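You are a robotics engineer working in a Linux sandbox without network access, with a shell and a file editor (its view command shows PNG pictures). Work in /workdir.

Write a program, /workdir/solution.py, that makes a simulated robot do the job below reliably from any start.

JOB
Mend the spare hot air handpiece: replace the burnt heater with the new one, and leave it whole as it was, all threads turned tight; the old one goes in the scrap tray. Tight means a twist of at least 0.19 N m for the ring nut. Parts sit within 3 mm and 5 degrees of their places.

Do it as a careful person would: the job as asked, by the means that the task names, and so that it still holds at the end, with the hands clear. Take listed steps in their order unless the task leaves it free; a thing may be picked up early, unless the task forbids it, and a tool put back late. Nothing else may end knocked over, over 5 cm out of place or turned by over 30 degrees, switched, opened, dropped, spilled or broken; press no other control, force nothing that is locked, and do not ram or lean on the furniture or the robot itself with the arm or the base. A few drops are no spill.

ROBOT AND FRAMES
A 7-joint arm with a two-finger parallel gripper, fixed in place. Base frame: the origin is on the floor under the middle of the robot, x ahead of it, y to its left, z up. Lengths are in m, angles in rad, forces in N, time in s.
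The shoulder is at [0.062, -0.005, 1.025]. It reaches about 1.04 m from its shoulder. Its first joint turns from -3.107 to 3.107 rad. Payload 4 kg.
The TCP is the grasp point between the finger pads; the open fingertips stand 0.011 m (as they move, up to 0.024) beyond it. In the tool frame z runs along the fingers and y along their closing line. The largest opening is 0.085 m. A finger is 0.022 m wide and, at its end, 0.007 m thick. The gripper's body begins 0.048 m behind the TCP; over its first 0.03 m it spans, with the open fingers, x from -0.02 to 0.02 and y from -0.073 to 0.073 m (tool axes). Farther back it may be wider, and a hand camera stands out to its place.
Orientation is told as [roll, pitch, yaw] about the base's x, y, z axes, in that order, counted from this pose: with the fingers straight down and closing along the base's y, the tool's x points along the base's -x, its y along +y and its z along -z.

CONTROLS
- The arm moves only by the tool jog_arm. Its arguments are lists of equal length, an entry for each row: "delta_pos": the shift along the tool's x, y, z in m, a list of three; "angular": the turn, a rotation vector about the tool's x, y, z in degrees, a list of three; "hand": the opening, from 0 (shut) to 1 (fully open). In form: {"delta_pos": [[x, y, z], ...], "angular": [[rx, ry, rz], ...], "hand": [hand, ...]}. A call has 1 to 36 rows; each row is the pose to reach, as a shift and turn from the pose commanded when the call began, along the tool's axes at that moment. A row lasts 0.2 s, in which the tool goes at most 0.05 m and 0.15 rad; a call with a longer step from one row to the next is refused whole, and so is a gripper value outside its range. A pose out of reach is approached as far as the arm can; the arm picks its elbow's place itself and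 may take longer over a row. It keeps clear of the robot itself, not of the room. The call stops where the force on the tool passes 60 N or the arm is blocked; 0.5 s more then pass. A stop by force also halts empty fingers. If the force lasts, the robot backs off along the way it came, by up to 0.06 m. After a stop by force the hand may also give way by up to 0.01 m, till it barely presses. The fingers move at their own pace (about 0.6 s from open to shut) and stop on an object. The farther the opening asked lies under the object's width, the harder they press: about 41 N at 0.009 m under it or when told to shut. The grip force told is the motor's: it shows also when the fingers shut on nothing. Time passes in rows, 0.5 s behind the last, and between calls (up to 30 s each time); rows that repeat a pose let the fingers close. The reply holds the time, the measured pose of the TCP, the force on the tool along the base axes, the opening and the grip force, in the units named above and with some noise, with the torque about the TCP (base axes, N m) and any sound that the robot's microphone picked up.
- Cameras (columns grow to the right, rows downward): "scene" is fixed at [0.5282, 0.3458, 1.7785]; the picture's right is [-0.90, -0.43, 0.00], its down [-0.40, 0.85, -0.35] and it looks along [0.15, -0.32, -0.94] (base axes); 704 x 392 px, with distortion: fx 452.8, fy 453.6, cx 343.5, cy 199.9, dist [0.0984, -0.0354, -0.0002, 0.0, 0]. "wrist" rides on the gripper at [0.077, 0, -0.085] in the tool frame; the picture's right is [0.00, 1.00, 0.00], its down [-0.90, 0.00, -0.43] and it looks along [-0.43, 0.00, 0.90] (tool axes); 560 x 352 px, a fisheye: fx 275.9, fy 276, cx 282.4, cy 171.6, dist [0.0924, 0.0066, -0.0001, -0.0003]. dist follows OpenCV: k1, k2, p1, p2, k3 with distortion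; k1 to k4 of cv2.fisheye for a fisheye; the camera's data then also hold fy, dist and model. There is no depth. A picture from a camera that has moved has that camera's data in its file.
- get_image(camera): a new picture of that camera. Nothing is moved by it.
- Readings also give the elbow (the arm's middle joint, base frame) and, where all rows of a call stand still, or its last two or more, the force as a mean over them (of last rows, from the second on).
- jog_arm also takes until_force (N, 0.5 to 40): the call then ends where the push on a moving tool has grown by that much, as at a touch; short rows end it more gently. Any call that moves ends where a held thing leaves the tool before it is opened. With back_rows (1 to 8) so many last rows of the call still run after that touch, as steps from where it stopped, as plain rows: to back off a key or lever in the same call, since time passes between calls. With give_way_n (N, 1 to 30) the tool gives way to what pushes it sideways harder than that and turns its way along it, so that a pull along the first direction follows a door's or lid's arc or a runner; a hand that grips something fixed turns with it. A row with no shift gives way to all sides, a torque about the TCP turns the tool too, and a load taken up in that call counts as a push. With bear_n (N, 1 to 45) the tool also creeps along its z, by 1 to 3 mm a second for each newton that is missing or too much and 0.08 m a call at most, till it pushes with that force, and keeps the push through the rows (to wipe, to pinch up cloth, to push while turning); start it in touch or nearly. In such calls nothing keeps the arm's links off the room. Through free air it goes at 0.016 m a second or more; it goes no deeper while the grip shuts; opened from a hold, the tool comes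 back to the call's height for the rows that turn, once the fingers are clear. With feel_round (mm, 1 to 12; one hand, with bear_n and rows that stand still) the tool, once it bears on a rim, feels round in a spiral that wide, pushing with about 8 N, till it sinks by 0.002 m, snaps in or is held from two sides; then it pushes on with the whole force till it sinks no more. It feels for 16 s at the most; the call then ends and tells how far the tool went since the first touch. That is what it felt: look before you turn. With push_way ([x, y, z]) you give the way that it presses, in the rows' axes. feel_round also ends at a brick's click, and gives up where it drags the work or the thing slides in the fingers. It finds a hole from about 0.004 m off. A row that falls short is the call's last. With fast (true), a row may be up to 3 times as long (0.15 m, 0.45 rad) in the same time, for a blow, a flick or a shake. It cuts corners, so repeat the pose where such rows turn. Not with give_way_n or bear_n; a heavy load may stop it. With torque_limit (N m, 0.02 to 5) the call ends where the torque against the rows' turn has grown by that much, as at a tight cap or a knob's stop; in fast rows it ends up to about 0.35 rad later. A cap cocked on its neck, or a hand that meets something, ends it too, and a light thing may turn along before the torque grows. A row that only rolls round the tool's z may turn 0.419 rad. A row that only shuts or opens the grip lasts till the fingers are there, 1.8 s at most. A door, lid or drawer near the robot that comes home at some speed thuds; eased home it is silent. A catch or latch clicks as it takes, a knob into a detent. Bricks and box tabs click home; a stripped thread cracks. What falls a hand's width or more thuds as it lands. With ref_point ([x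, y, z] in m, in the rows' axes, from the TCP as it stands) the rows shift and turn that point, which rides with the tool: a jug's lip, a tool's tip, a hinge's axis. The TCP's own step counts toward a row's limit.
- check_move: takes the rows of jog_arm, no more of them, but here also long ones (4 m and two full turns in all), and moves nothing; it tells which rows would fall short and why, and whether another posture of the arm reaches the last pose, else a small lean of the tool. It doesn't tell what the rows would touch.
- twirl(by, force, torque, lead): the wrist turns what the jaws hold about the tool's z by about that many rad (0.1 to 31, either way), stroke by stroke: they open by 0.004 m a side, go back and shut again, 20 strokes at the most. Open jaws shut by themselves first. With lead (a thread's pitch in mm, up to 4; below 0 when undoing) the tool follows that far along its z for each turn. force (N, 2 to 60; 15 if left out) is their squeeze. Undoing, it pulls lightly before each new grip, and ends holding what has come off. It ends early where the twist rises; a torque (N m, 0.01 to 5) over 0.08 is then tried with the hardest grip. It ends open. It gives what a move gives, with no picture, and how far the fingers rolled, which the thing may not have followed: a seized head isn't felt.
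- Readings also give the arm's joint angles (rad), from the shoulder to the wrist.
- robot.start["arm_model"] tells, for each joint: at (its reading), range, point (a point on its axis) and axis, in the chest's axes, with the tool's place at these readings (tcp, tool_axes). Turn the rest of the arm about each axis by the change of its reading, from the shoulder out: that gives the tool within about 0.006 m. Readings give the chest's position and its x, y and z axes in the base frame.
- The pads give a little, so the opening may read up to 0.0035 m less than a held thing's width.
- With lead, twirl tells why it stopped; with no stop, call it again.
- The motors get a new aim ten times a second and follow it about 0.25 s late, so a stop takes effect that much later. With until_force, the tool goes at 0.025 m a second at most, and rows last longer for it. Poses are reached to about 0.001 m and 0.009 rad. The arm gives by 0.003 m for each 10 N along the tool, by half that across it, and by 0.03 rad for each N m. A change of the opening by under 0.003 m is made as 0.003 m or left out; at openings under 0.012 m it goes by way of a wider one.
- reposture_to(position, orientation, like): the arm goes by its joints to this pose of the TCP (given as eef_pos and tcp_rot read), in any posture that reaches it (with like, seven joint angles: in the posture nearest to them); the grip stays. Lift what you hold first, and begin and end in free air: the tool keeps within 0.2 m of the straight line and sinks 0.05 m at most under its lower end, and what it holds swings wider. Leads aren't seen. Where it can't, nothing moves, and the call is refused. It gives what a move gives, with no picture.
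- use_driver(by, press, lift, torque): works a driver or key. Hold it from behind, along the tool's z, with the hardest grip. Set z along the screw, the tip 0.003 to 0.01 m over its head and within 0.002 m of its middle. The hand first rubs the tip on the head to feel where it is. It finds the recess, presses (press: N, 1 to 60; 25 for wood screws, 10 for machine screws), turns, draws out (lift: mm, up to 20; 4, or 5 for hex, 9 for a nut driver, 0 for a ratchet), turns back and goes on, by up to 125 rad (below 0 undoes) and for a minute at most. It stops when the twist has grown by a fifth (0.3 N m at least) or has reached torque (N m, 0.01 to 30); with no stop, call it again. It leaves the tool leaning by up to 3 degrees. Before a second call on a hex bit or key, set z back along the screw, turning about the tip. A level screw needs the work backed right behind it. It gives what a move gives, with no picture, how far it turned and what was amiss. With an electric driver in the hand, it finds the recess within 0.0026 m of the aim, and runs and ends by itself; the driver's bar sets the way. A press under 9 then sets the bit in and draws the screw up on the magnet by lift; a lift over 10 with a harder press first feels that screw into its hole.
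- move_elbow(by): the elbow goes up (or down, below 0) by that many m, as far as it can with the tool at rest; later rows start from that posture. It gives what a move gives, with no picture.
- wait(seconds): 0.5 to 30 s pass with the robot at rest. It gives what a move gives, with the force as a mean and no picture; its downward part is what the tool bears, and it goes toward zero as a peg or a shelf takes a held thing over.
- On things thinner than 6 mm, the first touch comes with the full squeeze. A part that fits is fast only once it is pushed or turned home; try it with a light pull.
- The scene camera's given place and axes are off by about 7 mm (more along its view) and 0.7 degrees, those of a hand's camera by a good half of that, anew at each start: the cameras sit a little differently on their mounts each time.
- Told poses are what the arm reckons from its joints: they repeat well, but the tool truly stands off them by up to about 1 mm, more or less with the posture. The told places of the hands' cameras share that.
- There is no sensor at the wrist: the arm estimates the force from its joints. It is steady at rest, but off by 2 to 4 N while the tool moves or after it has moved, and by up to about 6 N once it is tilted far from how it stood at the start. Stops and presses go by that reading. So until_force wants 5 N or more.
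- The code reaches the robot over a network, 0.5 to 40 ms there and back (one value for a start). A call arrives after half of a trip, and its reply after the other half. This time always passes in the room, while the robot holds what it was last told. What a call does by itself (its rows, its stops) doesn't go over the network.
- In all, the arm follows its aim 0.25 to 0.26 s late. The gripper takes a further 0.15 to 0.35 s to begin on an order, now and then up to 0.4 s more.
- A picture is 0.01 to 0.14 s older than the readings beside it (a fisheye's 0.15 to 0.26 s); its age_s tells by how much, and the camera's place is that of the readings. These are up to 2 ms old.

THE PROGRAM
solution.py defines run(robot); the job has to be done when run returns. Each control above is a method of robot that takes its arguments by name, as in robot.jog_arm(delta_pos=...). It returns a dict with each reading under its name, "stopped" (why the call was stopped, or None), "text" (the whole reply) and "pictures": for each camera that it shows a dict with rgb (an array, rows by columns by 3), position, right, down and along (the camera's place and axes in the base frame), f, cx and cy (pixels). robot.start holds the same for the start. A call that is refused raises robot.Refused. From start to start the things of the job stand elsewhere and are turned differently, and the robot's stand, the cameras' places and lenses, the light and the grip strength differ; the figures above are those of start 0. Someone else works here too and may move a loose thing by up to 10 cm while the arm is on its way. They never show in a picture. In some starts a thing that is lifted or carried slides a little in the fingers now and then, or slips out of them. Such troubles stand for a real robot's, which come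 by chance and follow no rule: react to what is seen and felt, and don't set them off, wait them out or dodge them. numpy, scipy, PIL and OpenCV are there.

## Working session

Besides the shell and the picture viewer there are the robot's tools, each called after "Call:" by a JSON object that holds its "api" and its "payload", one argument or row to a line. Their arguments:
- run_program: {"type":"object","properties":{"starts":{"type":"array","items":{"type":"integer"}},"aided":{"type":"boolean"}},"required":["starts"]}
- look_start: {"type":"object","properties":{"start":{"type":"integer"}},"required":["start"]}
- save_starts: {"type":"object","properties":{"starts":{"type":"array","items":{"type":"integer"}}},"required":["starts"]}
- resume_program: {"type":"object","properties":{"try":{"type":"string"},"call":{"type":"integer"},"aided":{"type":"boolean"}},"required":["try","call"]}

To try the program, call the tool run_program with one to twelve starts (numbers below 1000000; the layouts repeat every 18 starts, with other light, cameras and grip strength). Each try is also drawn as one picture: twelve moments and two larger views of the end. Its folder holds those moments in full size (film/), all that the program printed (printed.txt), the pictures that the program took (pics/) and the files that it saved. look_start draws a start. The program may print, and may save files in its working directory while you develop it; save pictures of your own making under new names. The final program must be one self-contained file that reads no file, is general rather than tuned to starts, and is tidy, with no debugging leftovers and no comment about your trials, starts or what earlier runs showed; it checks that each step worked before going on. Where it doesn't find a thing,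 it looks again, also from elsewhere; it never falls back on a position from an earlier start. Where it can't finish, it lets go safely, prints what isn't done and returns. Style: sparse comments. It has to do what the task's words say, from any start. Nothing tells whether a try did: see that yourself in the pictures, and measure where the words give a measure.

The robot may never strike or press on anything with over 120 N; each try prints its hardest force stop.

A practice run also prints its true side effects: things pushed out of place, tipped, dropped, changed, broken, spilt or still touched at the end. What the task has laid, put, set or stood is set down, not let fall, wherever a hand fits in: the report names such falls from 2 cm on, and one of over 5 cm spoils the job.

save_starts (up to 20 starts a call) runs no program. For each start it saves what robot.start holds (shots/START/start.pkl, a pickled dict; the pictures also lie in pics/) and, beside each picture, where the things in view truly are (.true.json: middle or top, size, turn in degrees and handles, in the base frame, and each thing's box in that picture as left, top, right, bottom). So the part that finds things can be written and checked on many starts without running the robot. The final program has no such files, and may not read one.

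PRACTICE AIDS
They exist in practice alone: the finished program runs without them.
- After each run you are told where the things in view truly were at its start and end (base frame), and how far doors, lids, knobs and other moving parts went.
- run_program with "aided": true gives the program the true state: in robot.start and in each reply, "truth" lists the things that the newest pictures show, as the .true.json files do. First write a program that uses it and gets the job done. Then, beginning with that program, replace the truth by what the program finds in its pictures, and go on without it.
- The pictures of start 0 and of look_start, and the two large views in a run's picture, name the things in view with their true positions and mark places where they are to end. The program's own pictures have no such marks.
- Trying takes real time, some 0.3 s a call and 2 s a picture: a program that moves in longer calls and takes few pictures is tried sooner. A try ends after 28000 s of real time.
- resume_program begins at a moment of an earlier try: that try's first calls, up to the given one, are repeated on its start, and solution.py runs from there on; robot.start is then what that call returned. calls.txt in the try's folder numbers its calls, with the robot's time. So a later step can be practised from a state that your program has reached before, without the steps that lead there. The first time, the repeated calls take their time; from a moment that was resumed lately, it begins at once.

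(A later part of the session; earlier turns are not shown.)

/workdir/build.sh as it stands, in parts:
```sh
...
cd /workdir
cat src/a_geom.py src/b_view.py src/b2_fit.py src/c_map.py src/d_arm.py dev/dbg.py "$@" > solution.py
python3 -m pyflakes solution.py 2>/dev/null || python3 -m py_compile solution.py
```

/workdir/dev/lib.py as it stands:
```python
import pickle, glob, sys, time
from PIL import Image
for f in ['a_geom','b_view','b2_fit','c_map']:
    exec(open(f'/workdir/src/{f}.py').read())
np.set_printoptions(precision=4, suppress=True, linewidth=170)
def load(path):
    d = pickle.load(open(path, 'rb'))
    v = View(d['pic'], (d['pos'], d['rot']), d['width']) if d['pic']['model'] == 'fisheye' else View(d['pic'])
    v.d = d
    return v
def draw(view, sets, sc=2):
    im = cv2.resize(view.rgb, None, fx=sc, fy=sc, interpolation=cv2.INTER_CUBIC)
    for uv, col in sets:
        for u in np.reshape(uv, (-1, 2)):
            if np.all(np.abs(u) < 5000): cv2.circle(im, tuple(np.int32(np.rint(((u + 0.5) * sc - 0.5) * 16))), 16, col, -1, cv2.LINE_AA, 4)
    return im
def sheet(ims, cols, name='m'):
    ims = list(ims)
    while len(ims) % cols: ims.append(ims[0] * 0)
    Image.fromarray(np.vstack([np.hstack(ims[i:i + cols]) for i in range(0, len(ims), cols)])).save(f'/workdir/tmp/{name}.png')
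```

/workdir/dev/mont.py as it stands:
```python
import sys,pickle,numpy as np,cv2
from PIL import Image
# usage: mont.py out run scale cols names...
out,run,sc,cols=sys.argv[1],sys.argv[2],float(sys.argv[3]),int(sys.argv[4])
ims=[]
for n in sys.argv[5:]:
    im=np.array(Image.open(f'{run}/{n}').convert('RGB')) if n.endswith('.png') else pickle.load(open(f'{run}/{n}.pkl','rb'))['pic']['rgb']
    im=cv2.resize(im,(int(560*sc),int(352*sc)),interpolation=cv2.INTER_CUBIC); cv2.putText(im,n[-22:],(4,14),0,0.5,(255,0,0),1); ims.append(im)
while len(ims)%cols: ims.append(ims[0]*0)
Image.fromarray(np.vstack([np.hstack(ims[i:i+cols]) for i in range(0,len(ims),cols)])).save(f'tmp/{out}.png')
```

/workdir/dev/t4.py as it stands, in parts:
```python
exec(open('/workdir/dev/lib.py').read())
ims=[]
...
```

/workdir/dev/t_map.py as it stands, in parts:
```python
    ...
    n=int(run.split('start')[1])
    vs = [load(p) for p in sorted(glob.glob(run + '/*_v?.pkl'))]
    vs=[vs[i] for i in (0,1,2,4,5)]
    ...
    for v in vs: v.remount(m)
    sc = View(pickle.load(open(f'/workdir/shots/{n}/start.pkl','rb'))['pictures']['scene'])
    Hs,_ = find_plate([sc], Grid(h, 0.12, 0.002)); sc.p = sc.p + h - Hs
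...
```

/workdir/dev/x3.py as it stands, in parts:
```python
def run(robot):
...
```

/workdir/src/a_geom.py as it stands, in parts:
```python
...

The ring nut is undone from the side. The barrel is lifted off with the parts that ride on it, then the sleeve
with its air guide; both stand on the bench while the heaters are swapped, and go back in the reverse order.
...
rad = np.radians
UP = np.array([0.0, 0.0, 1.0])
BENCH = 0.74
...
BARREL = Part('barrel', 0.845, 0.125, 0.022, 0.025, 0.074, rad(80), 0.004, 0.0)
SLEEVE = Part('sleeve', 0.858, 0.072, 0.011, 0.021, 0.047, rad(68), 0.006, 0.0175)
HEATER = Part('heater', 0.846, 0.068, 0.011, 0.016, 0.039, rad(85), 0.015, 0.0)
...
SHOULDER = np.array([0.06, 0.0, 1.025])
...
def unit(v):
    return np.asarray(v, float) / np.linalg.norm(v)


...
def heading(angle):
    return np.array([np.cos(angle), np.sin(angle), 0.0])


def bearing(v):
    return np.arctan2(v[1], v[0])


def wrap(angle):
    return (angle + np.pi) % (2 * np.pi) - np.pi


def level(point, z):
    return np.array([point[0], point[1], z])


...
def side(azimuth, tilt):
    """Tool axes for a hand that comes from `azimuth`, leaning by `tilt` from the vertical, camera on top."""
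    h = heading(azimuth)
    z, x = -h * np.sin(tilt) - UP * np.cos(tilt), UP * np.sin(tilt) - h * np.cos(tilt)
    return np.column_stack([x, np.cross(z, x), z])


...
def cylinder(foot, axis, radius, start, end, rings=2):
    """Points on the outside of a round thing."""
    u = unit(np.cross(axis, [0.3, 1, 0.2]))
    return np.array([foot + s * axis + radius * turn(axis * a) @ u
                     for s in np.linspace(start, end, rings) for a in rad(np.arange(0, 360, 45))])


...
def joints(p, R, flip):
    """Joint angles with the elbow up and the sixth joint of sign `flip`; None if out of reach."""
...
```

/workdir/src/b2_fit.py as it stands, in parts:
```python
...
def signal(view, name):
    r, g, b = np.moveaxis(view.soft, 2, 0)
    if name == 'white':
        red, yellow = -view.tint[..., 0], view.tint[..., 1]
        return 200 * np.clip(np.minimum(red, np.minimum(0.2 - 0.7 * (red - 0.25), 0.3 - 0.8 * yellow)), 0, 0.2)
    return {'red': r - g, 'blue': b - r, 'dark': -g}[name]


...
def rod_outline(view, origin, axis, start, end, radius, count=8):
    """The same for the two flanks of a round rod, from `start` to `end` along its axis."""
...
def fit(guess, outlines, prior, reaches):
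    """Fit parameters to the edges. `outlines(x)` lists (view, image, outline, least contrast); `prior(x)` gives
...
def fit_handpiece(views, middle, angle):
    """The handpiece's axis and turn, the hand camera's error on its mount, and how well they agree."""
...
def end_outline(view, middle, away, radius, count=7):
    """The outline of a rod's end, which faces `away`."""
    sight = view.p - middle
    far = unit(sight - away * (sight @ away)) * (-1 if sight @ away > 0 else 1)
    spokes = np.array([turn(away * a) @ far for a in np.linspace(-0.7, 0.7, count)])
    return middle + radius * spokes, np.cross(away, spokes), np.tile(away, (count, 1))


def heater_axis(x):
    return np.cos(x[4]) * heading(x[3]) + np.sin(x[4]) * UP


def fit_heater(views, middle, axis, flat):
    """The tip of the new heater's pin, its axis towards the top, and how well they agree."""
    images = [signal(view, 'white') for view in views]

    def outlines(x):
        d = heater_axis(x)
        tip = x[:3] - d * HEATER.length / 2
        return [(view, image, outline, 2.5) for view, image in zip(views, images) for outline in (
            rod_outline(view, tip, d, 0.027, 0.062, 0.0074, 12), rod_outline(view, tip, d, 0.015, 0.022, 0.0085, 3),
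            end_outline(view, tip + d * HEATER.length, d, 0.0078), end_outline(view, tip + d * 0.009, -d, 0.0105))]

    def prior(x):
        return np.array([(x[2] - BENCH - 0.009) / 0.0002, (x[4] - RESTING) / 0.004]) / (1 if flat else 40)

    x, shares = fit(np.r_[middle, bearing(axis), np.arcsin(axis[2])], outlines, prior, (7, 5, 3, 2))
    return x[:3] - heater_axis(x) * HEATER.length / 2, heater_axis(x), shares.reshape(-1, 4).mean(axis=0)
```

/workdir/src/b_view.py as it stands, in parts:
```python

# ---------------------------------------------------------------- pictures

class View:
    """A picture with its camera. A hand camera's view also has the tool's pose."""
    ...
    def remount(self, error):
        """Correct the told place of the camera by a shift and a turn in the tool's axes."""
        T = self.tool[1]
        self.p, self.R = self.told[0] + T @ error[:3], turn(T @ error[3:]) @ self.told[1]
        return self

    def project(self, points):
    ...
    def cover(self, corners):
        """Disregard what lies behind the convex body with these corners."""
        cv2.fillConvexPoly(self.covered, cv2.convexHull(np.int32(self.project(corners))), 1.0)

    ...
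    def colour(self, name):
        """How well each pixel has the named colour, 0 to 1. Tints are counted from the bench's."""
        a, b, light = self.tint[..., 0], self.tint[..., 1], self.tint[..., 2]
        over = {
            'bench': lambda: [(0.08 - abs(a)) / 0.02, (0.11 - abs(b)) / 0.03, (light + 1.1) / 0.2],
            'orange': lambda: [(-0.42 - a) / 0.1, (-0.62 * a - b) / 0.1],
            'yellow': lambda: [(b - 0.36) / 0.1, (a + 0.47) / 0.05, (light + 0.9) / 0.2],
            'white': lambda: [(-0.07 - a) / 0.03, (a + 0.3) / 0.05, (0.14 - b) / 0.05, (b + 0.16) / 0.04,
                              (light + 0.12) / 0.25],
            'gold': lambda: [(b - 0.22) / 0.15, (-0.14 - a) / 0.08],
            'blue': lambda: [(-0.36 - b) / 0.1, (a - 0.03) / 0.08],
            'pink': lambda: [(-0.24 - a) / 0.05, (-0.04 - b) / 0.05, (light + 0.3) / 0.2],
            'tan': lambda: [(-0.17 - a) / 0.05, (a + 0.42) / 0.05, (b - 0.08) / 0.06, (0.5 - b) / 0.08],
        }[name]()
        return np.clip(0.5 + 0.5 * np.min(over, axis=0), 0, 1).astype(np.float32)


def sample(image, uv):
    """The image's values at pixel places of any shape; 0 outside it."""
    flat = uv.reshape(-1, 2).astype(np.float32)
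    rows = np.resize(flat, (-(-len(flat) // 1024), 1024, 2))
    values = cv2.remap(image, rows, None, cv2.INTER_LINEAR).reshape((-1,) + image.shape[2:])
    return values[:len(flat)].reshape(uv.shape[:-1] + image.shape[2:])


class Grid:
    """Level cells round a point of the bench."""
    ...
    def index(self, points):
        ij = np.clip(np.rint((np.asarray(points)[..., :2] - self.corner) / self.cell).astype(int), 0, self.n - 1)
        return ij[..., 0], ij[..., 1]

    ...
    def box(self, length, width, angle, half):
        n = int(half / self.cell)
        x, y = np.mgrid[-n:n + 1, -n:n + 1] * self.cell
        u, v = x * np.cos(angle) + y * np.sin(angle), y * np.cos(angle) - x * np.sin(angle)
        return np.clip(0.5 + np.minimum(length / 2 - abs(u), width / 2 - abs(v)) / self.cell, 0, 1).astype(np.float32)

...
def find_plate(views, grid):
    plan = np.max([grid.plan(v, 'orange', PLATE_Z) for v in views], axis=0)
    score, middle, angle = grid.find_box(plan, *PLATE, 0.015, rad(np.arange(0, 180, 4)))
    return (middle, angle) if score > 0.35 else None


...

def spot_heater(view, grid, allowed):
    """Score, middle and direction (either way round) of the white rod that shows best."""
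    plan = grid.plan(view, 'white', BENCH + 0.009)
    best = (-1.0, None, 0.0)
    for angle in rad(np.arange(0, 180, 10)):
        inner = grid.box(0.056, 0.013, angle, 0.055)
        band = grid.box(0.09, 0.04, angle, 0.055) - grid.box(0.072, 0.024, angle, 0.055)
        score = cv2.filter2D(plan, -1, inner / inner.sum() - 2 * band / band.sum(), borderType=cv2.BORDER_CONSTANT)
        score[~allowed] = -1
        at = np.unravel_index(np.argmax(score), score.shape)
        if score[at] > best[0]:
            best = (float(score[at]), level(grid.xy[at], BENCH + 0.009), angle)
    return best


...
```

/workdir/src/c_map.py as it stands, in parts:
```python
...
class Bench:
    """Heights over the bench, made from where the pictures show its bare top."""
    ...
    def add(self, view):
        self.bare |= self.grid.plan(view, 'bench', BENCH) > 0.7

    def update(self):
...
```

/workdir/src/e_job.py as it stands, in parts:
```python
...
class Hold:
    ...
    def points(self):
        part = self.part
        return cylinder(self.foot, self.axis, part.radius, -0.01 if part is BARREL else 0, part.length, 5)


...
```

View /workdir/tmp/m.png

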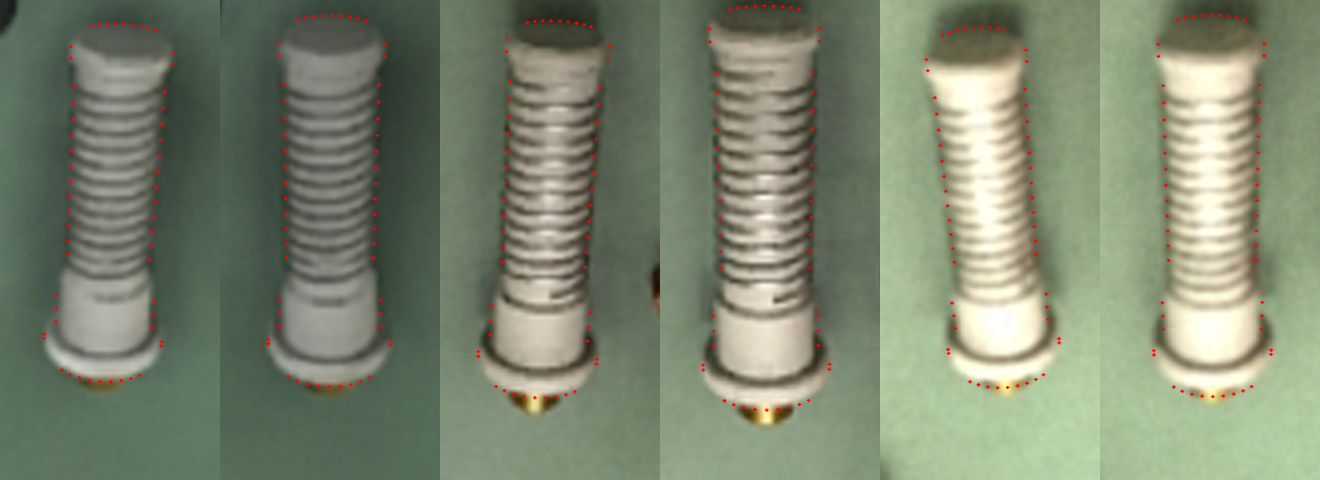

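```bash
cd /workdir && python3 - <<'EOF'
import re
s=open('src/b_view.py').read()
s=s.replace("""(b + 0.16) / 0.04,
                              (light + 0.12) / 0.25],""","""(b + 0.16) / 0.04,
                              (light + 0.7) / 0.3],""")
a=s.index('def spot_heater'); 
s=s[:a]+'''def white_rods(view, grid, allowed, count=3):
    """Middles and directions (either way round) of the white rods that show best on the bench."""
    plan = grid.plan(view, 'white', BENCH + 0.009)
    angles, scores = rad(np.arange(0, 180, 10)), []
    for angle in angles:
        inner = grid.box(0.06, 0.013, angle, 0.06)
        band = grid.box(0.1, 0.04, angle, 0.06) - grid.box(0.082, 0.024, angle, 0.06)
        scores.append(cv2.filter2D(plan, -1, inner / inner.sum() - 1.5 * band / band.sum(), borderType=cv2.BORDER_CONSTANT))
    score, rods = np.max(scores, axis=0) * allowed, []
    while len(rods) < count and score.max() > 0.3:
        at = np.unravel_index(np.argmax(score), score.shape)
        rods.append((level(grid.xy[at], BENCH + 0.009), angles[np.argmax([s[at] for s in scores])]))
        score[np.linalg.norm(grid.xy - grid.xy[at], axis=-1) < 0.04] = 0
    return rods
'''
open('src/b_view.py','w').write(s)
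s=open('src/b2_fit.py').read()
a=s.index('def heater_axis')
s=s[:a]+'''# middle: of its length; axis: from the brass pin to the top; agreement: with the pictures, 0 to 1.
Lying = namedtuple('Lying', 'middle axis agreement')
RESTING = rad(-2.8)


def sloping(angle, slope):
    return np.cos(slope) * heading(angle) + np.sin(slope) * UP


def fit_heater(views, middle, axis, flat=True, reaches=(6, 4, 2)):
    images = [signal(view, 'white') for view in views]

    def outlines(x):
        d = sloping(*x[3:])
        tip = x[:3] - d * HEATER.length / 2
        return [(view, image, outline, 2) for view, image in zip(views, images) for outline in (
            rod_outline(view, tip, d, 0.027, 0.06, 0.0073, 12), rod_outline(view, tip, d, 0.0072, 0.0085, 0.0107, 2),
            end_outline(view, tip + d * HEATER.length, d, 0.008), end_outline(view, tip + d * 0.0062, -d, 0.0107))]

    def prior(x):
        return np.array([(x[2] - BENCH - 0.009) / 0.0002, (x[4] - RESTING) / 0.004]) / (1 if flat else 50)

    x, shares = fit(np.r_[middle, bearing(axis), np.arcsin(axis[2])], outlines, prior, reaches)
    return Lying(x[:3], sloping(*x[3:]), shares.mean())


def brass(view, heater):
    """How clearly the pin shows at its end of the heater."""
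    across = unit(np.cross(heater.axis, UP))
    pin = np.array([[heater.middle - s * heater.axis + t * across for t in np.arange(-0.005, 0.0051, 0.001)]
                    for s in np.arange(0.028, 0.046, 0.001)])
    return ndimage.uniform_filter(sample(view.colour('gold'), view.project(pin)), 3).max()


def find_heater(view, grid, allowed):
    found = []
    for middle, angle in white_rods(view, grid, allowed):
        away = unit(level(middle - view.p, 0))
        for turned in (0, np.pi):
            axis = sloping(angle + turned, RESTING)
            heater = max((fit_heater([view], middle + shift * heading(angle), axis) for shift in (-0.004, 0.004)),
                         key=lambda fitted: fitted.agreement)
            found.append((heater.agreement + 0.3 * brass(view, heater), heater))
    score, heater = max(found, key=lambda pair: pair[0], default=(0, None))
    return heater if score > 0.6 else None, sorted([round(f[0], 2) for f in found])[::-1]
'''
open('src/b2_fit.py','w').write(s)
EOF
cat > dev/t_heat.py <<'EOF'
exec(open('/workdir/dev/lib.py').read())
import os
from multiprocessing import Pool
def job(run):
    n=int(run.split('start')[1]); o=[]; ims=[]
    if '020' in run:
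        vs=[load(p) for p in sorted(glob.glob(run + '/*_view_from.pkl'))[:5]]; extra=[load(p) for p in sorted(glob.glob(run + '/2[23]_*.pkl'))]
    else:
        vs = [load(p) for p in sorted(glob.glob(run + '/*_v?.pkl'))]; vs=[vs[i] for i in (0,1,2,4,5)]; extra=[]
    T = np.array(vs[2].d['truth']['ring nut']['centre'])
    TH = [v.d['truth']['new heater']['centre'] for v in vs if 'new heater' in v.d['truth']][0]
    H, ang = find_plate(vs[:2], Grid(T + [0.02,0.02,0], 0.12, 0.002))
    h, a, m, sh = fit_handpiece(vs, H, ang)
    for v in vs+extra: v.remount(m)
    for v in vs: v.cover(cylinder(h, UP, 0.02, 0.1, 0.23))
    b = Bench(h)
    for v in vs: b.add(v)
    b.update()
    sc=View(pickle.load(open(f'/workdir/shots/{n}/start.pkl','rb'))['pictures']['scene'])
    sc.p = sc.p + h - find_plate([sc], Grid(h,0.1,0.003))[0]
    for k,v in enumerate(vs[:2]+[sc]+extra):
        g = Grid(h, 0.4, 0.002) if k<3 else Grid(TH,0.14,0.001)
        allowed = ((b.fine < BENCH+0.04) & (b.from_edge > 0))[b.grid.index(g.xy)]
        t=time.time(); f,s=find_heater(v,g,allowed)
        o.append(f'{run[-11:]} {k} {s} '+('None' if f is None else f'{((f.middle-TH)*1e3).round(1)} dir {np.degrees(wrap(bearing(f.axis)-bearing(f.middle-SHOULDER))):.0f} ag {f.agreement:.2f}')+f' t {time.time()-t:.1f}')
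    return '\n'.join(o)
with Pool(2) as p:
    for r in p.imap(job, sorted(glob.glob('/workdir/runs/01[67]_start*')+glob.glob('/workdir/runs/020_start*'))): print(r)
EOF
OMP_NUM_THREADS=1 python3 dev/t_heat.py
```

```text
/016_start0 0 [np.float64(1.24), np.float64(0.75), np.float64(0.32), np.float64(0.24), np.float64(0.2), np.float64(0.16)] [0.9 1.4 0. ] dir 165 ag 0.96 t 1.1
/016_start0 1 [np.float64(0.56), np.float64(0.3), np.float64(0.23), np.float64(0.23), np.float64(0.23), np.float64(0.23)] None t 1.1
/016_start0 2 [np.float64(0.85), np.float64(0.85), np.float64(0.81), np.float64(0.71), np.float64(0.42), np.float64(0.36)] [-3.7 -2.6  0. ] dir -18 ag 0.85 t 1.1
/016_start1 0 [np.float64(1.19), np.float64(0.64), np.float64(0.3), np.float64(0.21), np.float64(0.0), np.float64(0.0)] [-1.7 -3.1 -0. ] dir 113 ag 0.96 t 1.0
/016_start1 1 [np.float64(1.3), np.float64(0.73), np.float64(0.12), np.float64(0.05), np.float64(0.04), np.float64(0.01)] [-0.1  1.1 -0. ] dir 112 ag 1.00 t 1.0
/016_start1 2 [np.float64(1.0), np.float64(0.77), np.float64(0.59), np.float64(0.42), np.float64(0.12), np.float64(0.0)] [ 0.8  0.7 -0. ] dir 112 ag 0.80 t 1.0
016_start10 0 [np.float64(1.19), np.float64(0.83), np.float64(0.32), np.float64(0.32), np.float64(0.29), np.float64(0.14)] [-3.7 -7.7  0. ] dir -98 ag 0.90 t 1.2
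016_start10 1 [np.float64(0.81), np.float64(0.61), np.float64(0.45), np.float64(0.29), np.float64(0.28), np.float64(0.22)] [ 0.5 -2.9 -0. ] dir -99 ag 0.77 t 1.2
016_start10 2 [np.float64(1.13), np.float64(0.84), np.float64(0.71), np.float64(0.69), np.float64(0.68), np.float64(0.46)] [-4.8  3.2 -0. ] dir -98 ag 0.86 t 1.3
016_start12 0 [np.float64(0.93), np.float64(0.6), np.float64(0.34), np.float64(0.3), np.float64(0.29), np.float64(0.16)] [-1.2  0.3  0. ] dir -166 ag 0.63 t 1.1
016_start12 1 [np.float64(1.03), np.float64(0.67), np.float64(0.44), np.float64(0.2), np.float64(0.0), np.float64(0.0)] [-0.9  2.   0. ] dir -166 ag 0.81 t 1.1
016_start12 2 [np.float64(0.91), np.float64(0.67), np.float64(0.59), np.float64(0.48), np.float64(0.43), np.float64(0.42)] [-1.9 -0.6  0. ] dir -165 ag 0.79 t 1.2
016_start14 0 [np.float64(1.3), np.float64(0.77), np.float64(0.3), np.float64(0.29), np.float64(0.0), np.float64(0.0)] [ 3.7 -0.5  0. ] dir 20 ag 1.00 t 1.1
016_start14 1 [np.float64(1.12), np.float64(0.6), np.float64(0.29), np.float64(0.29), np.float64(0.25), np.float64(0.12)] [ 6.3 -1.6  0. ] dir 19 ag 0.82 t 1.0
016_start14 2 [np.float64(0.98), np.float64(0.64), np.float64(0.5), np.float64(0.46), np.float64(0.38), np.float64(0.36)] [-0.3 -1.6 -0. ] dir 19 ag 0.80 t 1.3
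/016_start2 0 [np.float64(1.06), np.float64(0.64), np.float64(0.34), np.float64(0.32), np.float64(0.29), np.float64(0.27)] [0.3 0.4 0. ] dir -48 ag 0.82 t 1.3
/016_start2 1 [np.float64(0.32), np.float64(0.29), np.float64(0.29), np.float64(0.26), np.float64(0.2), np.float64(0.2)] None t 1.1
/016_start2 2 [np.float64(1.12), np.float64(0.64), np.float64(0.47), np.float64(0.44), np.float64(0.36), np.float64(0.32)] [-0.6 -2.9  0. ] dir -48 ag 0.82 t 1.2
/016_start4 0 [np.float64(1.19), np.float64(0.76), np.float64(0.34), np.float64(0.33), np.float64(0.32), np.float64(0.26)] [-0.2 -1.1 -0. ] dir 61 ag 0.93 t 1.3
/016_start4 1 [np.float64(0.87), np.float64(0.61), np.float64(0.3), np.float64(0.28), np.float64(0.27), np.float64(0.26)] [ 0.6  2.  -0. ] dir 61 ag 0.57 t 1.1
/016_start4 2 [np.float64(0.9), np.float64(0.66), np.float64(0.63), np.float64(0.62), np.float64(0.5), np.float64(0.5)] [-0.6 -1.1  0. ] dir 61 ag 0.77 t 1.3
/016_start5 0 [np.float64(1.03), np.float64(0.68), np.float64(0.32), np.float64(0.22), np.float64(0.22), np.float64(0.16)] [3.  3.9 0. ] dir 52 ag 0.79 t 1.3
/016_start5 1 [np.float64(1.0), np.float64(0.66), np.float64(0.32), np.float64(0.27), np.float64(0.0), np.float64(0.0)] [2.9 2.4 0. ] dir 52 ag 0.70 t 1.2
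/016_start5 2 [np.float64(0.93), np.float64(0.74), np.float64(0.69), np.float64(0.59), np.float64(0.54), np.float64(0.41)] [2.9 1.5 0. ] dir 50 ag 0.79 t 1.3
/016_start8 0 [np.float64(0.44), np.float64(0.32), np.float64(0.32), np.float64(0.32), np.float64(0.29), np.float64(0.28)] None t 1.2
/016_start8 1 [np.float64(1.24), np.float64(0.83), np.float64(0.38), np.float64(0.38), np.float64(0.25), np.float64(0.16)] [-3.4  1.6 -6. ] dir -159 ag 0.94 t 1.2
/016_start8 2 [np.float64(0.63), np.float64(0.51), np.float64(0.5), np.float64(0.48), np.float64(0.48), np.float64(0.36)] [   0.8 -122.3   -6. ] dir 104 ag 0.51 t 1.4
/016_start9 0 [np.float64(1.19), np.float64(0.58), np.float64(0.32), np.float64(0.32), np.float64(0.32), np.float64(0.29)] [ 0.8  0.5 -0. ] dir -71 ag 0.89 t 1.2
/016_start9 1 [np.float64(0.78), np.float64(0.52), np.float64(0.31), np.float64(0.27), np.float64(0.26), np.float64(0.16)] [1.6 3.4 0. ] dir -71 ag 0.50 t 1.0
/016_start9 2 [np.float64(1.19), np.float64(0.83), np.float64(0.48), np.float64(0.36), np.float64(0.32), np.float64(0.29)] [ 2.9  0.6 -0. ] dir -72 ag 0.90 t 1.2
/017_start1 0 [np.float64(1.22), np.float64(0.76), np.float64(0.3), np.float64(0.3), np.float64(0.29), np.float64(0.2)] [ 2.5 -1.4 -0. ] dir 113 ag 0.96 t 1.2
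/017_start1 1 [np.float64(1.3), np.float64(0.72), np.float64(0.43), np.float64(0.25), np.float64(0.16), np.float64(0.12)] [ 2.4  0.9 -0. ] dir 113 ag 1.00 t 1.2
/017_start1 2 [np.float64(1.0), np.float64(0.77), np.float64(0.59), np.float64(0.42), np.float64(0.31), np.float64(0.16)] [ 3.8  0.7 -0. ] dir 112 ag 0.80 t 1.2
017_start12 0 [np.float64(0.9), np.float64(0.58), np.float64(0.32), np.float64(0.29), np.float64(0.29), np.float64(0.29)] [-1.7  0.2 -0. ] dir -166 ag 0.60 t 1.3
017_start12 1 [np.float64(1.05), np.float64(0.72), np.float64(0.27), np.float64(0.2), np.float64(0.12), np.float64(0.04)] [-0.6  0.7  0. ] dir -165 ag 0.77 t 1.2
017_start12 2 [np.float64(0.91), np.float64(0.63), np.float64(0.53), np.float64(0.47), np.float64(0.33), np.float64(0.0)] [-1.9 -0.6  0. ] dir -165 ag 0.79 t 1.2
017_start14 0 [np.float64(1.3), np.float64(0.84), np.float64(0.32), np.float64(0.32), np.float64(0.27), np.float64(0.27)] [ 1.6 -2.3 -0. ] dir 20 ag 1.00 t 1.2
017_start14 1 [np.float64(1.06), np.float64(0.53), np.float64(0.25), np.float64(0.2), np.float64(0.17), np.float64(0.12)] [ 3.3 -2.1 -0. ] dir 19 ag 0.76 t 1.1
017_start14 2 [np.float64(0.98), np.float64(0.71), np.float64(0.64), np.float64(0.58), np.float64(0.5), np.float64(0.46)] [-0.3 -1.6 -0. ] dir 19 ag 0.80 t 1.3
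017_start28 0 [np.float64(1.13), np.float64(0.65), np.float64(0.38), np.float64(0.32), np.float64(0.16), np.float64(0.16)] [ 3.6 -1.5  0. ] dir -98 ag 0.83 t 1.3
017_start28 1 [np.float64(0.82), np.float64(0.57), np.float64(0.34), np.float64(0.32), np.float64(0.23), np.float64(0.21)] [ 2.7  1.5 -0. ] dir -98 ag 0.77 t 1.2
017_start28 2 [np.float64(1.3), np.float64(0.98), np.float64(0.72), np.float64(0.55), np.float64(0.48), np.float64(0.43)] [-2.7 -2.4 -0. ] dir -99 ag 1.00 t 1.3
/017_start5 0 [np.float64(1.15), np.float64(0.67), np.float64(0.36), np.float64(0.35), np.float64(0.29), np.float64(0.22)] [2.  2.1 0. ] dir 52 ag 0.94 t 1.4
/017_start5 1 [np.float64(0.87), np.float64(0.51), np.float64(0.38), np.float64(0.38), np.float64(0.21), np.float64(0.14)] [2. 2. 0.] dir 52 ag 0.57 t 1.1
/017_start5 2 [np.float64(0.83), np.float64(0.74), np.float64(0.69), np.float64(0.61), np.float64(0.6), np.float64(0.54)] [3.  1.5 0. ] dir 51 ag 0.70 t 1.3
/017_start8 0 [np.float64(0.37), np.float64(0.34), np.float64(0.3), np.float64(0.29), np.float64(0.29), np.float64(0.16)] None t 1.2
/017_start8 1 [np.float64(1.3), np.float64(0.65), np.float64(0.37), np.float64(0.36), np.float64(0.23), np.float64(0.16)] [-0.5 -0.3 -6. ] dir -158 ag 1.00 t 1.2
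/017_start8 2 [np.float64(0.63), np.float64(0.51), np.float64(0.5), np.float64(0.48), np.float64(0.46), np.float64(0.36)] [   3.8 -125.3   -6. ] dir 105 ag 0.51 t 1.3
/020_start1 0 [np.float64(1.24), np.float64(0.8), np.float64(0.33), np.float64(0.32), np.float64(0.29), np.float64(0.22)] [ 2.2 -1.1 -0. ] dir 112 ag 1.00 t 1.2
/020_start1 1 [np.float64(1.3), np.float64(0.68), np.float64(0.45), np.float64(0.16), np.float64(0.07), np.float64(0.0)] [ 2.4  1.1 -0. ] dir 112 ag 1.00 t 1.0
/020_start1 2 [np.float64(1.0), np.float64(0.77), np.float64(0.59), np.float64(0.42), np.float64(0.17), np.float64(0.12)] [ 3.8  0.7 -0. ] dir 112 ag 0.80 t 1.1
/020_start1 3 [np.float64(1.12), np.float64(0.4), np.float64(0.16), np.float64(0.16), np.float64(0.06), np.float64(0.0)] [-0.3  0.  -0. ] dir 113 ag 0.93 t 1.0
/020_start1 4 [np.float64(1.1), np.float64(0.49), np.float64(0.16), np.float64(0.16), np.float64(0.0), np.float64(0.0)] [-0.4 -0.1  0. ] dir 113 ag 0.93 t 1.0
/020_start2 0 [np.float64(1.0), np.float64(0.59), np.float64(0.39), np.float64(0.34), np.float64(0.28), np.float64(0.15)] [ 0.8 -0.7  0. ] dir -48 ag 0.76 t 1.3
/020_start2 1 [np.float64(0.42), np.float64(0.4), np.float64(0.39), np.float64(0.25), np.float64(0.2), np.float64(0.0)] None t 1.0
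/020_start2 2 [np.float64(1.12), np.float64(0.9), np.float64(0.76), np.float64(0.64), np.float64(0.47), np.float64(0.42)] [-0.6 -2.9  0. ] dir -48 ag 0.82 t 1.3
/020_start2 3 [np.float64(0.98), np.float64(0.49), np.float64(0.24), np.float64(0.18)] [-0.5  0.5  0. ] dir -47 ag 0.88 t 0.9
/020_start2 4 [np.float64(0.9), np.float64(0.42), np.float64(0.26), np.float64(0.2), np.float64(0.2), np.float64(0.18)] [-0.4  0.5 -0. ] dir -48 ag 0.81 t 1.3
/020_start4 0 [np.float64(1.21), np.float64(0.76), np.float64(0.36), np.float64(0.33), np.float64(0.21), np.float64(0.0)] [-0.1 -0.6  0. ] dir 62 ag 0.93 t 1.2
/020_start4 1 [np.float64(1.02), np.float64(0.58), np.float64(0.18), np.float64(0.16), np.float64(0.16), np.float64(0.16)] [ 0.4  1.6 -0. ] dir 63 ag 0.72 t 1.2
/020_start4 2 [np.float64(0.9), np.float64(0.68), np.float64(0.63), np.float64(0.61), np.float64(0.5), np.float64(0.5)] [-0.6 -1.1  0. ] dir 61 ag 0.77 t 1.3
/020_start4 3 [np.float64(1.0), np.float64(0.47), np.float64(0.43), np.float64(0.26), np.float64(0.24), np.float64(0.18)] [ 0.9 -1.1  0. ] dir 62 ag 0.87 t 1.2
/020_start9 0 [np.float64(1.12), np.float64(0.58), np.float64(0.32), np.float64(0.29), np.float64(0.27), np.float64(0.23)] [ 1.8 -1.  -0. ] dir -71 ag 0.82 t 1.3
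/020_start9 1 [np.float64(1.2), np.float64(0.83), np.float64(0.37), np.float64(0.22), np.float64(0.16), np.float64(0.12)] [ 2.3  0.4 -0. ] dir -71 ag 0.93 t 1.0
/020_start9 2 [np.float64(1.19), np.float64(0.83), np.float64(0.5), np.float64(0.38), np.float64(0.16), np.float64(0.14)] [ 2.9  0.6 -0. ] dir -72 ag 0.90 t 1.1
/020_start9 3 [np.float64(1.19), np.float64(0.38), np.float64(0.26), np.float64(0.22), np.float64(0.16), np.float64(0.12)] [ 0.7  1.2 -0. ] dir -72 ag 0.96 t 1.0
/020_start9 4 [np.float64(1.22), np.float64(0.41), np.float64(0.17), np.float64(0.16), np.float64(0.16), np.float64(0.12)] [ 0.8  1.3 -0. ] dir -72 ag 0.98 t 1.0
```

```bash
cd /workdir && cat > dev/t5.py <<'EOF'
exec(open('/workdir/dev/lib.py').read())
d=pickle.load(open('/workdir/shots/0/start.pkl','rb'))
print([j['range'] for j in d['arm_model']['joints']] if 'joints' in d['arm_model'] else d['arm_model'])
for xy in ((.701,-.057),(.595,-.093),(.665,.12),(.355,-.436),(.48,-.1)):
    m=np.array([*xy,0.74]); ah=bearing(m-SHOULDER)
    for name,z,tilt,az in (('nut',.849,65,85),('nut',.849,65,165),('barrel',.919,80,125),('barrel up',1.03,80,125),('sleeve',.905,68,125),('heater',.885,85,125),('heater',.885,95,125),('park b',.814,80,125),('park s',.787,68,125)):
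        print(xy,name,az,joints(level(m,z),side(ah+rad(az),rad(tilt)),1).round(2))
EOF
python3 dev/t5.py | head -50
```

```text
{'at': [0.32428, 0.25587, -0.39881, 1.40237, 0.09896, 1.50255, 2.42513], 'range': [[-3.05433, 3.05433], [-2.19911, 2.19911], [-3.05433, 3.05433], [0.03491, 2.53073], [-3.05433, 3.05433], [-2.04204, 2.04204], [-3.05433, 3.05433]], 'point': [[0.06, 0.0, -0.1284], [0.0617, -0.0051, 0.0], [0.1142, 0.0058, 0.2035], [0.1605, 0.0276, 0.4077], [0.313, 0.1692, 0.3942], [0.3925, 0.2389, 0.387], [0.3924, 0.239, 0.2196]], 'axis': [[0.0, 0.0, 1.0], [-0.3186, 0.9479, 0.0], [-0.2399, -0.0806, -0.9675], [-0.6497, 0.7538, 0.0983], [-0.7514, -0.6564, 0.0677], [-0.6579, 0.7531, -0.0003], [-0.0005, -0.0001, 1.0]], 'slides': [False, False, False, False, False, False, False], 'tcp': [0.3925, 0.239, 0.0775], 'tool_axes': [[-1.0, -0.0017, -0.0005], [-0.0017, 1.0, 0.0001], [0.0005, 0.0001, -1.0]]}
(0.701, -0.057) nut 85 [ 0.31  1.49  0.    0.33  1.    1.88 -2.02]
(0.701, -0.057) nut 165 [ 0.1   0.89  0.    2.08  2.64  0.99 -3.05]
(0.701, -0.057) barrel 125 [ 0.4   1.04  0.    1.54  1.58  1.36 -2.57]
(0.701, -0.057) barrel up 125 [ 0.4   0.83  0.    1.53  1.53  1.36 -2.35]
(0.701, -0.057) sleeve 125 [ 0.37  0.95  0.    1.54  1.45  1.18 -2.43]
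(0.701, -0.057) heater 125 [ 0.41  1.16  0.    1.5   1.63  1.44 -2.66]
(0.701, -0.057) heater 125 [ 0.41  1.28  0.    1.44  1.71  1.6  -2.73]
(0.701, -0.057) park b 125 [ 0.4   1.26  0.    1.45  1.61  1.36 -2.71]
(0.701, -0.057) park s 125 [ 0.37  1.19  0.    1.48  1.52  1.16 -2.63]
(0.595, -0.093) nut 85 [ 0.29  1.19  0.    1.07  0.89  1.66 -2.42]
(0.595, -0.093) nut 165 [0.09 0.89 0.   2.4  2.65 1.26 3.07]
(0.595, -0.093) barrel 125 [ 0.42  0.95  0.    1.86  1.53  1.4  -2.8 ]
(0.595, -0.093) barrel up 125 [ 0.42  0.7   0.    1.86  1.49  1.42 -2.55]
(0.595, -0.093) sleeve 125 [ 0.38  0.84  0.    1.87  1.45  1.2  -2.67]
(0.595, -0.093) heater 125 [ 0.43  1.09  0.    1.82  1.56  1.48 -2.91]
(0.595, -0.093) heater 125 [ 0.43  1.22  0.    1.76  1.59  1.66 -2.98]
(0.595, -0.093) park b 125 [ 0.42  1.2   0.    1.77  1.56  1.4  -2.97]
(0.595, -0.093) park s 125 [ 0.38  1.12  0.    1.81  1.54  1.18 -2.91]
(0.665, 0.12) nut 85 [ 0.61  1.37  0.    0.62  0.96  1.8  -2.18]
(0.665, 0.12) nut 165 [ 0.4   0.88  0.    2.17  2.65  1.05 -3.09]
(0.665, 0.12) barrel 125 [ 0.71  1.01  0.    1.63  1.57  1.37 -2.63]
(0.665, 0.12) barrel up 125 [ 0.71  0.79  0.    1.63  1.53  1.38 -2.41]
(0.665, 0.12) sleeve 125 [ 0.68  0.92  0.    1.63  1.45  1.18 -2.5 ]
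(0.665, 0.12) heater 125 [ 0.72  1.14  0.    1.59  1.62  1.46 -2.73]
(0.665, 0.12) heater 125 [ 0.72  1.26  0.    1.54  1.68  1.62 -2.8 ]
(0.665, 0.12) park b 125 [ 0.71  1.24  0.    1.55  1.6   1.37 -2.78]
(0.665, 0.12) park s 125 [ 0.68  1.16  0.    1.58  1.53  1.17 -2.7 ]
(0.355, -0.436) nut 85 [-0.51  1.16  0.    1.15  0.88  1.64 -2.46]
(0.355, -0.436) nut 165 [-0.7   0.9   0.    2.45  2.64  1.31  3.03]
(0.355, -0.436) barrel 125 [-0.36  0.94  0.    1.91  1.51  1.41 -2.84]
(0.355, -0.436) barrel up 125 [-0.36  0.68  0.    1.9   1.47  1.43 -2.58]
(0.355, -0.436) sleeve 125 [-0.4   0.82  0.    1.92  1.45  1.21 -2.71]
(0.355, -0.436) heater 125 [-0.35  1.09  0.    1.87  1.54  1.49 -2.95]
(0.355, -0.436) heater 125 [-0.35  1.22  0.    1.81  1.57  1.66 -3.03]
(0.355, -0.436) park b 125 [-0.36  1.19  0.    1.82  1.54  1.4  -3.01]
(0.355, -0.436) park s 125 [-0.4   1.11  0.    1.86  1.53  1.19 -2.95]
(0.48, -0.1) nut 85 [ 0.32  1.03  0.    1.52  0.82  1.52 -2.68]
(0.48, -0.1) nut 165 [0.19 1.06 0.   2.73 2.53 1.66 2.74]
(0.48, -0.1) barrel 125 [ 0.54  0.9   0.    2.15  1.4   1.41 -3.05]
(0.48, -0.1) barrel up 125 [ 0.54  0.6   0.    2.15  1.36  1.47 -2.75]
(0.48, -0.1) sleeve 125 [ 0.49  0.76  0.    2.17  1.38  1.22 -2.92]
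(0.48, -0.1) heater 125 [0.55 1.07 0.   2.1  1.4  1.48 3.11]
(0.48, -0.1) heater 125 [0.55 1.22 0.   2.04 1.39 1.64 3.03]
(0.48, -0.1) park b 125 [0.54 1.19 0.   2.05 1.43 1.38 3.04]
(0.48, -0.1) park s 125 [0.49 1.1  0.   2.1  1.48 1.18 3.08]
```

```bash
cd /workdir && python3 dev/mont.py m runs 0.7 4 020_start1/32_take 020_start1/33_take 020_start1/34_put_back 020_start1/35_put_back 020_start9/28_take 020_start9/29_take 020_start9/30_put_back 020_start9/31_put_back 020_start2/06_take 020_start2/08_draw_off 020_start2/09_park 020_start2/10_park 020_start4/11_take 020_start4/13_draw_off 020_start4/14_park 020_start4/15_park 020_start4/16_take 020_start4/18_draw_off 020_start4/20_lay 020_start4/21_lay
```

```text
(no output)
```

View /workdir/tmp/m.png

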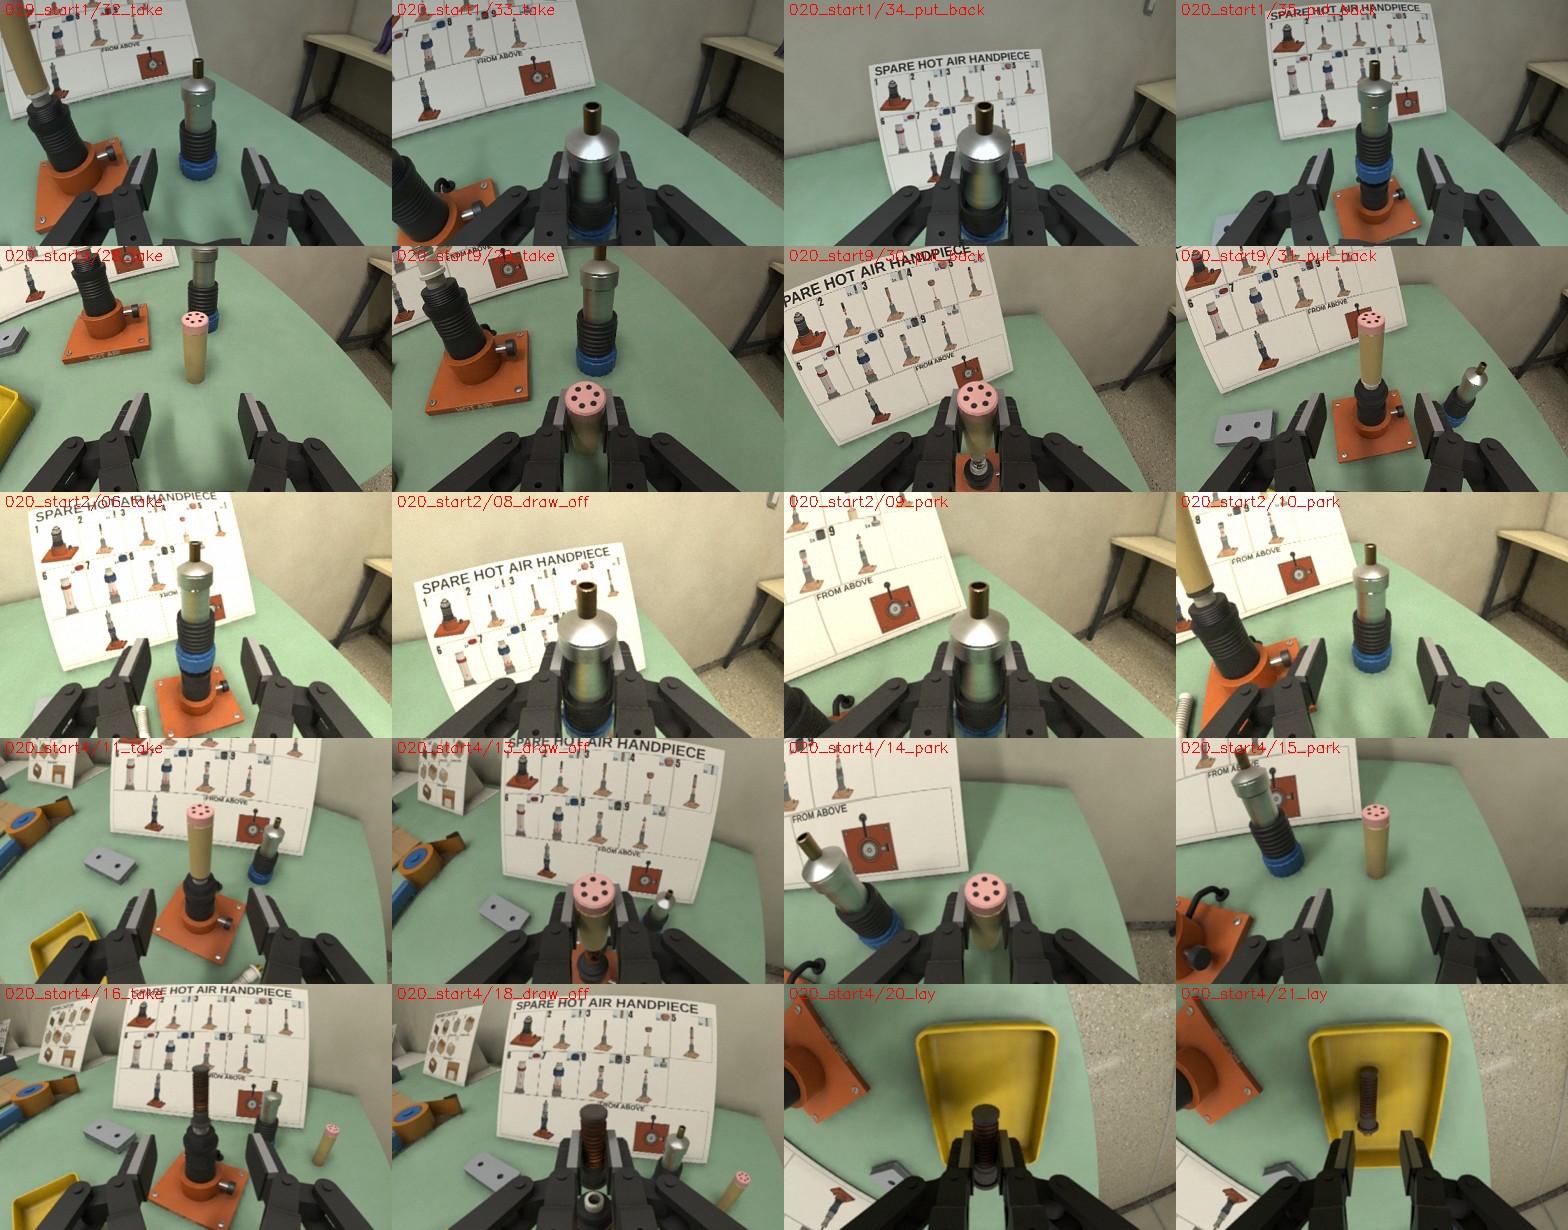

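```bash
cd /workdir && python3 - <<'EOF'
s=open('src/b2_fit.py').read()
s=s.replace("""        away = unit(level(middle - view.p, 0))
""","").replace("return heater if score > 0.6 else None, sorted([round(f[0], 2) for f in found])[::-1]","return heater if score > 0.7 else None")
s+='''

def marks(part, towards):
    """Colours with the points, from the foot of a standing part, that should and should not show them."""
    def ring(radius, heights, angles):
        return [radius * heading(towards + rad(a)) + z * UP for z in heights for a in angles]

    if part is BARREL:
        return [('blue', ring(0.021, (0.003, 0.012, 0.02), (-60, -30, 0, 30, 60)),
                 ring(0.025, (0.008, 0.016), (-90, 90)) + ring(0.024, (0,), (-30, 0, 30)) + ring(0.0186, (0.04,), (0,)))]
    return [('tan', ring(0.0105, (0.004, 0.02, 0.036), (-45, 0, 45)),
             ring(0.0135, (0.01, 0.03), (-90, 90)) + ring(0.0135, (0,), (-30, 0, 30))),
            ('pink', ring(0.0083, (0.072,), range(0, 360, 45)), ring(0.0125, (0.072,), range(90, 271, 30)))]


def find_standing(view, part, near, within):
    """The foot of the barrel or sleeve that stands about `near`, and how well it shows."""
    colours = {name: view.colour(name) * (1 - view.covered) for name, _, _ in marks(part, 0)}
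    foot = near
    for grid in (lambda: Grid(near, within, 0.002), lambda: Grid(foot, 0.006, 0.0004)):
        feet = grid().points(near[2]).reshape(-1, 1, 3)
        score = np.mean([sample(colours[name], view.project(feet + on)).mean(axis=1)
                         - sample(colours[name], view.project(feet + off)).mean(axis=1)
                         for name, on, off in marks(part, bearing(view.p - foot))], axis=0)
        foot = feet[score > score.max() - 0.04, 0]
        foot = foot[np.linalg.norm(foot - feet[score.argmax()], axis=1) < 0.01].mean(axis=0)
    return foot, score.max()
'''
open('src/b2_fit.py','w').write(s)
EOF
cat > dev/t6.py <<'EOF'
exec(open('/workdir/dev/lib.py').read())
for run in sorted(glob.glob('/workdir/runs/020_start*')):
    for f in sorted(glob.glob(run+'/*.pkl')):
        v=load(f)
        if v.tool is None or v.d['hold']: continue
        v.remount(v.d['mount']); o=''
        for part,name,h in ((BARREL,'steel barrel',0.051),(SLEEVE,'mica sleeve',0.0315)):
            t=v.d['truth'].get(name)
            if not t or t['centre'][2]>0.8: continue
            T=level(t['centre'],BENCH)
            foot,sc=find_standing(v,part,T+[0.03,0.05,0],0.14)
            u=unit(level(v.p-T,0))
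            o+=f' | {part.name} {sc:.2f} {(foot-T)@u*1e3:6.1f} {np.cross(u,foot-T)[2]*1e3:6.1f} d {np.linalg.norm(v.p-T):.2f}'
        if o: print(f[-32:],o)
EOF
python3 dev/t6.py
```

```text
kdir/runs/020_start1/10_park.pkl  | barrel 0.89   -1.3   -2.1 d 0.23
kdir/runs/020_start1/11_take.pkl  | barrel 0.00 -120.7   70.5 d 0.34
kdir/runs/020_start1/15_park.pkl  | barrel 0.40   -1.2   -3.9 d 0.27 | sleeve 0.98    0.6   -2.3 d 0.21
kdir/runs/020_start1/16_take.pkl  | barrel 0.00 -110.9   85.1 d 0.32 | sleeve 0.10   98.0 -142.7 d 0.28
rkdir/runs/020_start1/21_lay.pkl  | barrel 0.00 -132.0   45.9 d 0.26 | sleeve 0.16  182.7   55.1 d 0.23
ns/020_start1/22_pick_heater.pkl  | barrel 0.05  -20.7  -33.4 d 0.26 | sleeve 0.09  101.6  -31.5 d 0.26
ns/020_start1/23_pick_heater.pkl  | barrel 0.00 -135.9  -32.5 d 0.26 | sleeve 0.08   93.9  -36.5 d 0.26
ns/020_start1/27_plug_heater.pkl  | barrel 0.00 -109.8   86.4 d 0.33 | sleeve 0.06   99.6 -129.4 d 0.28
kdir/runs/020_start1/28_take.pkl  | barrel 0.40   -1.6   -3.7 d 0.27 | sleeve 0.98    0.4   -2.3 d 0.21
/runs/020_start1/31_put_back.pkl  | barrel 0.00 -121.0   69.9 d 0.34
kdir/runs/020_start1/32_take.pkl  | barrel 0.88   -1.2   -2.1 d 0.23
kdir/runs/020_start2/10_park.pkl  | barrel 0.90   -1.8    0.5 d 0.22
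kdir/runs/020_start2/11_take.pkl  | barrel 0.00 -107.1   89.8 d 0.33
kdir/runs/020_start2/15_park.pkl  | barrel 0.12  -18.3    9.9 d 0.27 | sleeve 0.99   -1.7    0.6 d 0.20
kdir/runs/020_start2/16_take.pkl  | barrel 0.00  -96.8  100.8 d 0.32 | sleeve 0.12  114.3 -105.1 d 0.28
rkdir/runs/020_start2/21_lay.pkl  | barrel 0.00 -121.1   69.7 d 0.28 | sleeve 0.06  240.8   -3.3 d 0.24
ns/020_start2/22_pick_heater.pkl  | barrel 0.71   -9.1   -0.2 d 0.29 | sleeve 0.49  -14.2   -0.5 d 0.31
ns/020_start2/23_pick_heater.pkl  | barrel 0.73  -10.4    0.1 d 0.28 | sleeve 0.19  -46.5  183.4 d 0.30
ns/020_start2/27_plug_heater.pkl  | barrel 0.00  -95.5  102.0 d 0.33 | sleeve 0.11  111.7 -104.3 d 0.29
kdir/runs/020_start2/28_take.pkl  | barrel 0.12   -9.5    1.3 d 0.27 | sleeve 0.79   -3.2    0.2 d 0.20
/runs/020_start2/31_put_back.pkl  | barrel 0.00 -107.1   89.8 d 0.34
kdir/runs/020_start2/32_take.pkl  | barrel 0.88   -2.1   -0.3 d 0.22
kdir/runs/020_start4/10_park.pkl  | barrel 0.90   -2.8   -0.6 d 0.22
kdir/runs/020_start4/11_take.pkl  | barrel 0.54   -9.7    1.1 d 0.36
kdir/runs/020_start4/15_park.pkl  | barrel 0.84   -4.8   -2.3 d 0.23 | sleeve 1.00   -1.5   -0.8 d 0.20
kdir/runs/020_start4/16_take.pkl  | barrel 0.00  -84.6  111.3 d 0.36 | sleeve 0.82   -0.8    1.3 d 0.37
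rkdir/runs/020_start4/21_lay.pkl  | barrel 0.00 -113.8   81.1 d 0.36 | sleeve 0.12  243.6  -39.6 d 0.39
ns/020_start4/22_pick_heater.pkl  | barrel 0.00  -98.2   99.5 d 0.32 | sleeve 0.50   -7.6   -1.5 d 0.34
kdir/runs/020_start9/10_park.pkl  | barrel 0.92   -1.9   -1.3 d 0.22
kdir/runs/020_start9/11_take.pkl  | barrel 0.00 -104.1   93.2 d 0.33
kdir/runs/020_start9/15_park.pkl  | barrel 0.37   -3.8   -1.7 d 0.27 | sleeve 1.00    0.8   -1.8 d 0.20
kdir/runs/020_start9/16_take.pkl  | barrel 0.00  -92.9  104.4 d 0.32 | sleeve 0.09  112.0 -102.2 d 0.27
rkdir/runs/020_start9/21_lay.pkl  | barrel 0.00 -105.4   91.8 d 0.28 | sleeve 0.09  176.8  -45.9 d 0.24
ns/020_start9/22_pick_heater.pkl  | barrel 0.74   -8.1   -0.6 d 0.29 | sleeve 0.80  -10.5    0.2 d 0.33
ns/020_start9/23_pick_heater.pkl  | barrel 0.62   -7.1   -1.0 d 0.27 | sleeve 0.61   -9.7    2.2 d 0.32
ns/020_start9/27_plug_heater.pkl  | barrel 0.00  -90.6  106.4 d 0.32 | sleeve 0.06   69.7  -78.8 d 0.27
kdir/runs/020_start9/28_take.pkl  | barrel 0.36   -4.1   -1.5 d 0.27 | sleeve 0.99    0.9   -2.0 d 0.20
/runs/020_start9/31_put_back.pkl  | barrel 0.00 -105.0   92.3 d 0.33
kdir/runs/020_start9/32_take.pkl  | barrel 0.92   -1.8   -1.5 d 0.22
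```

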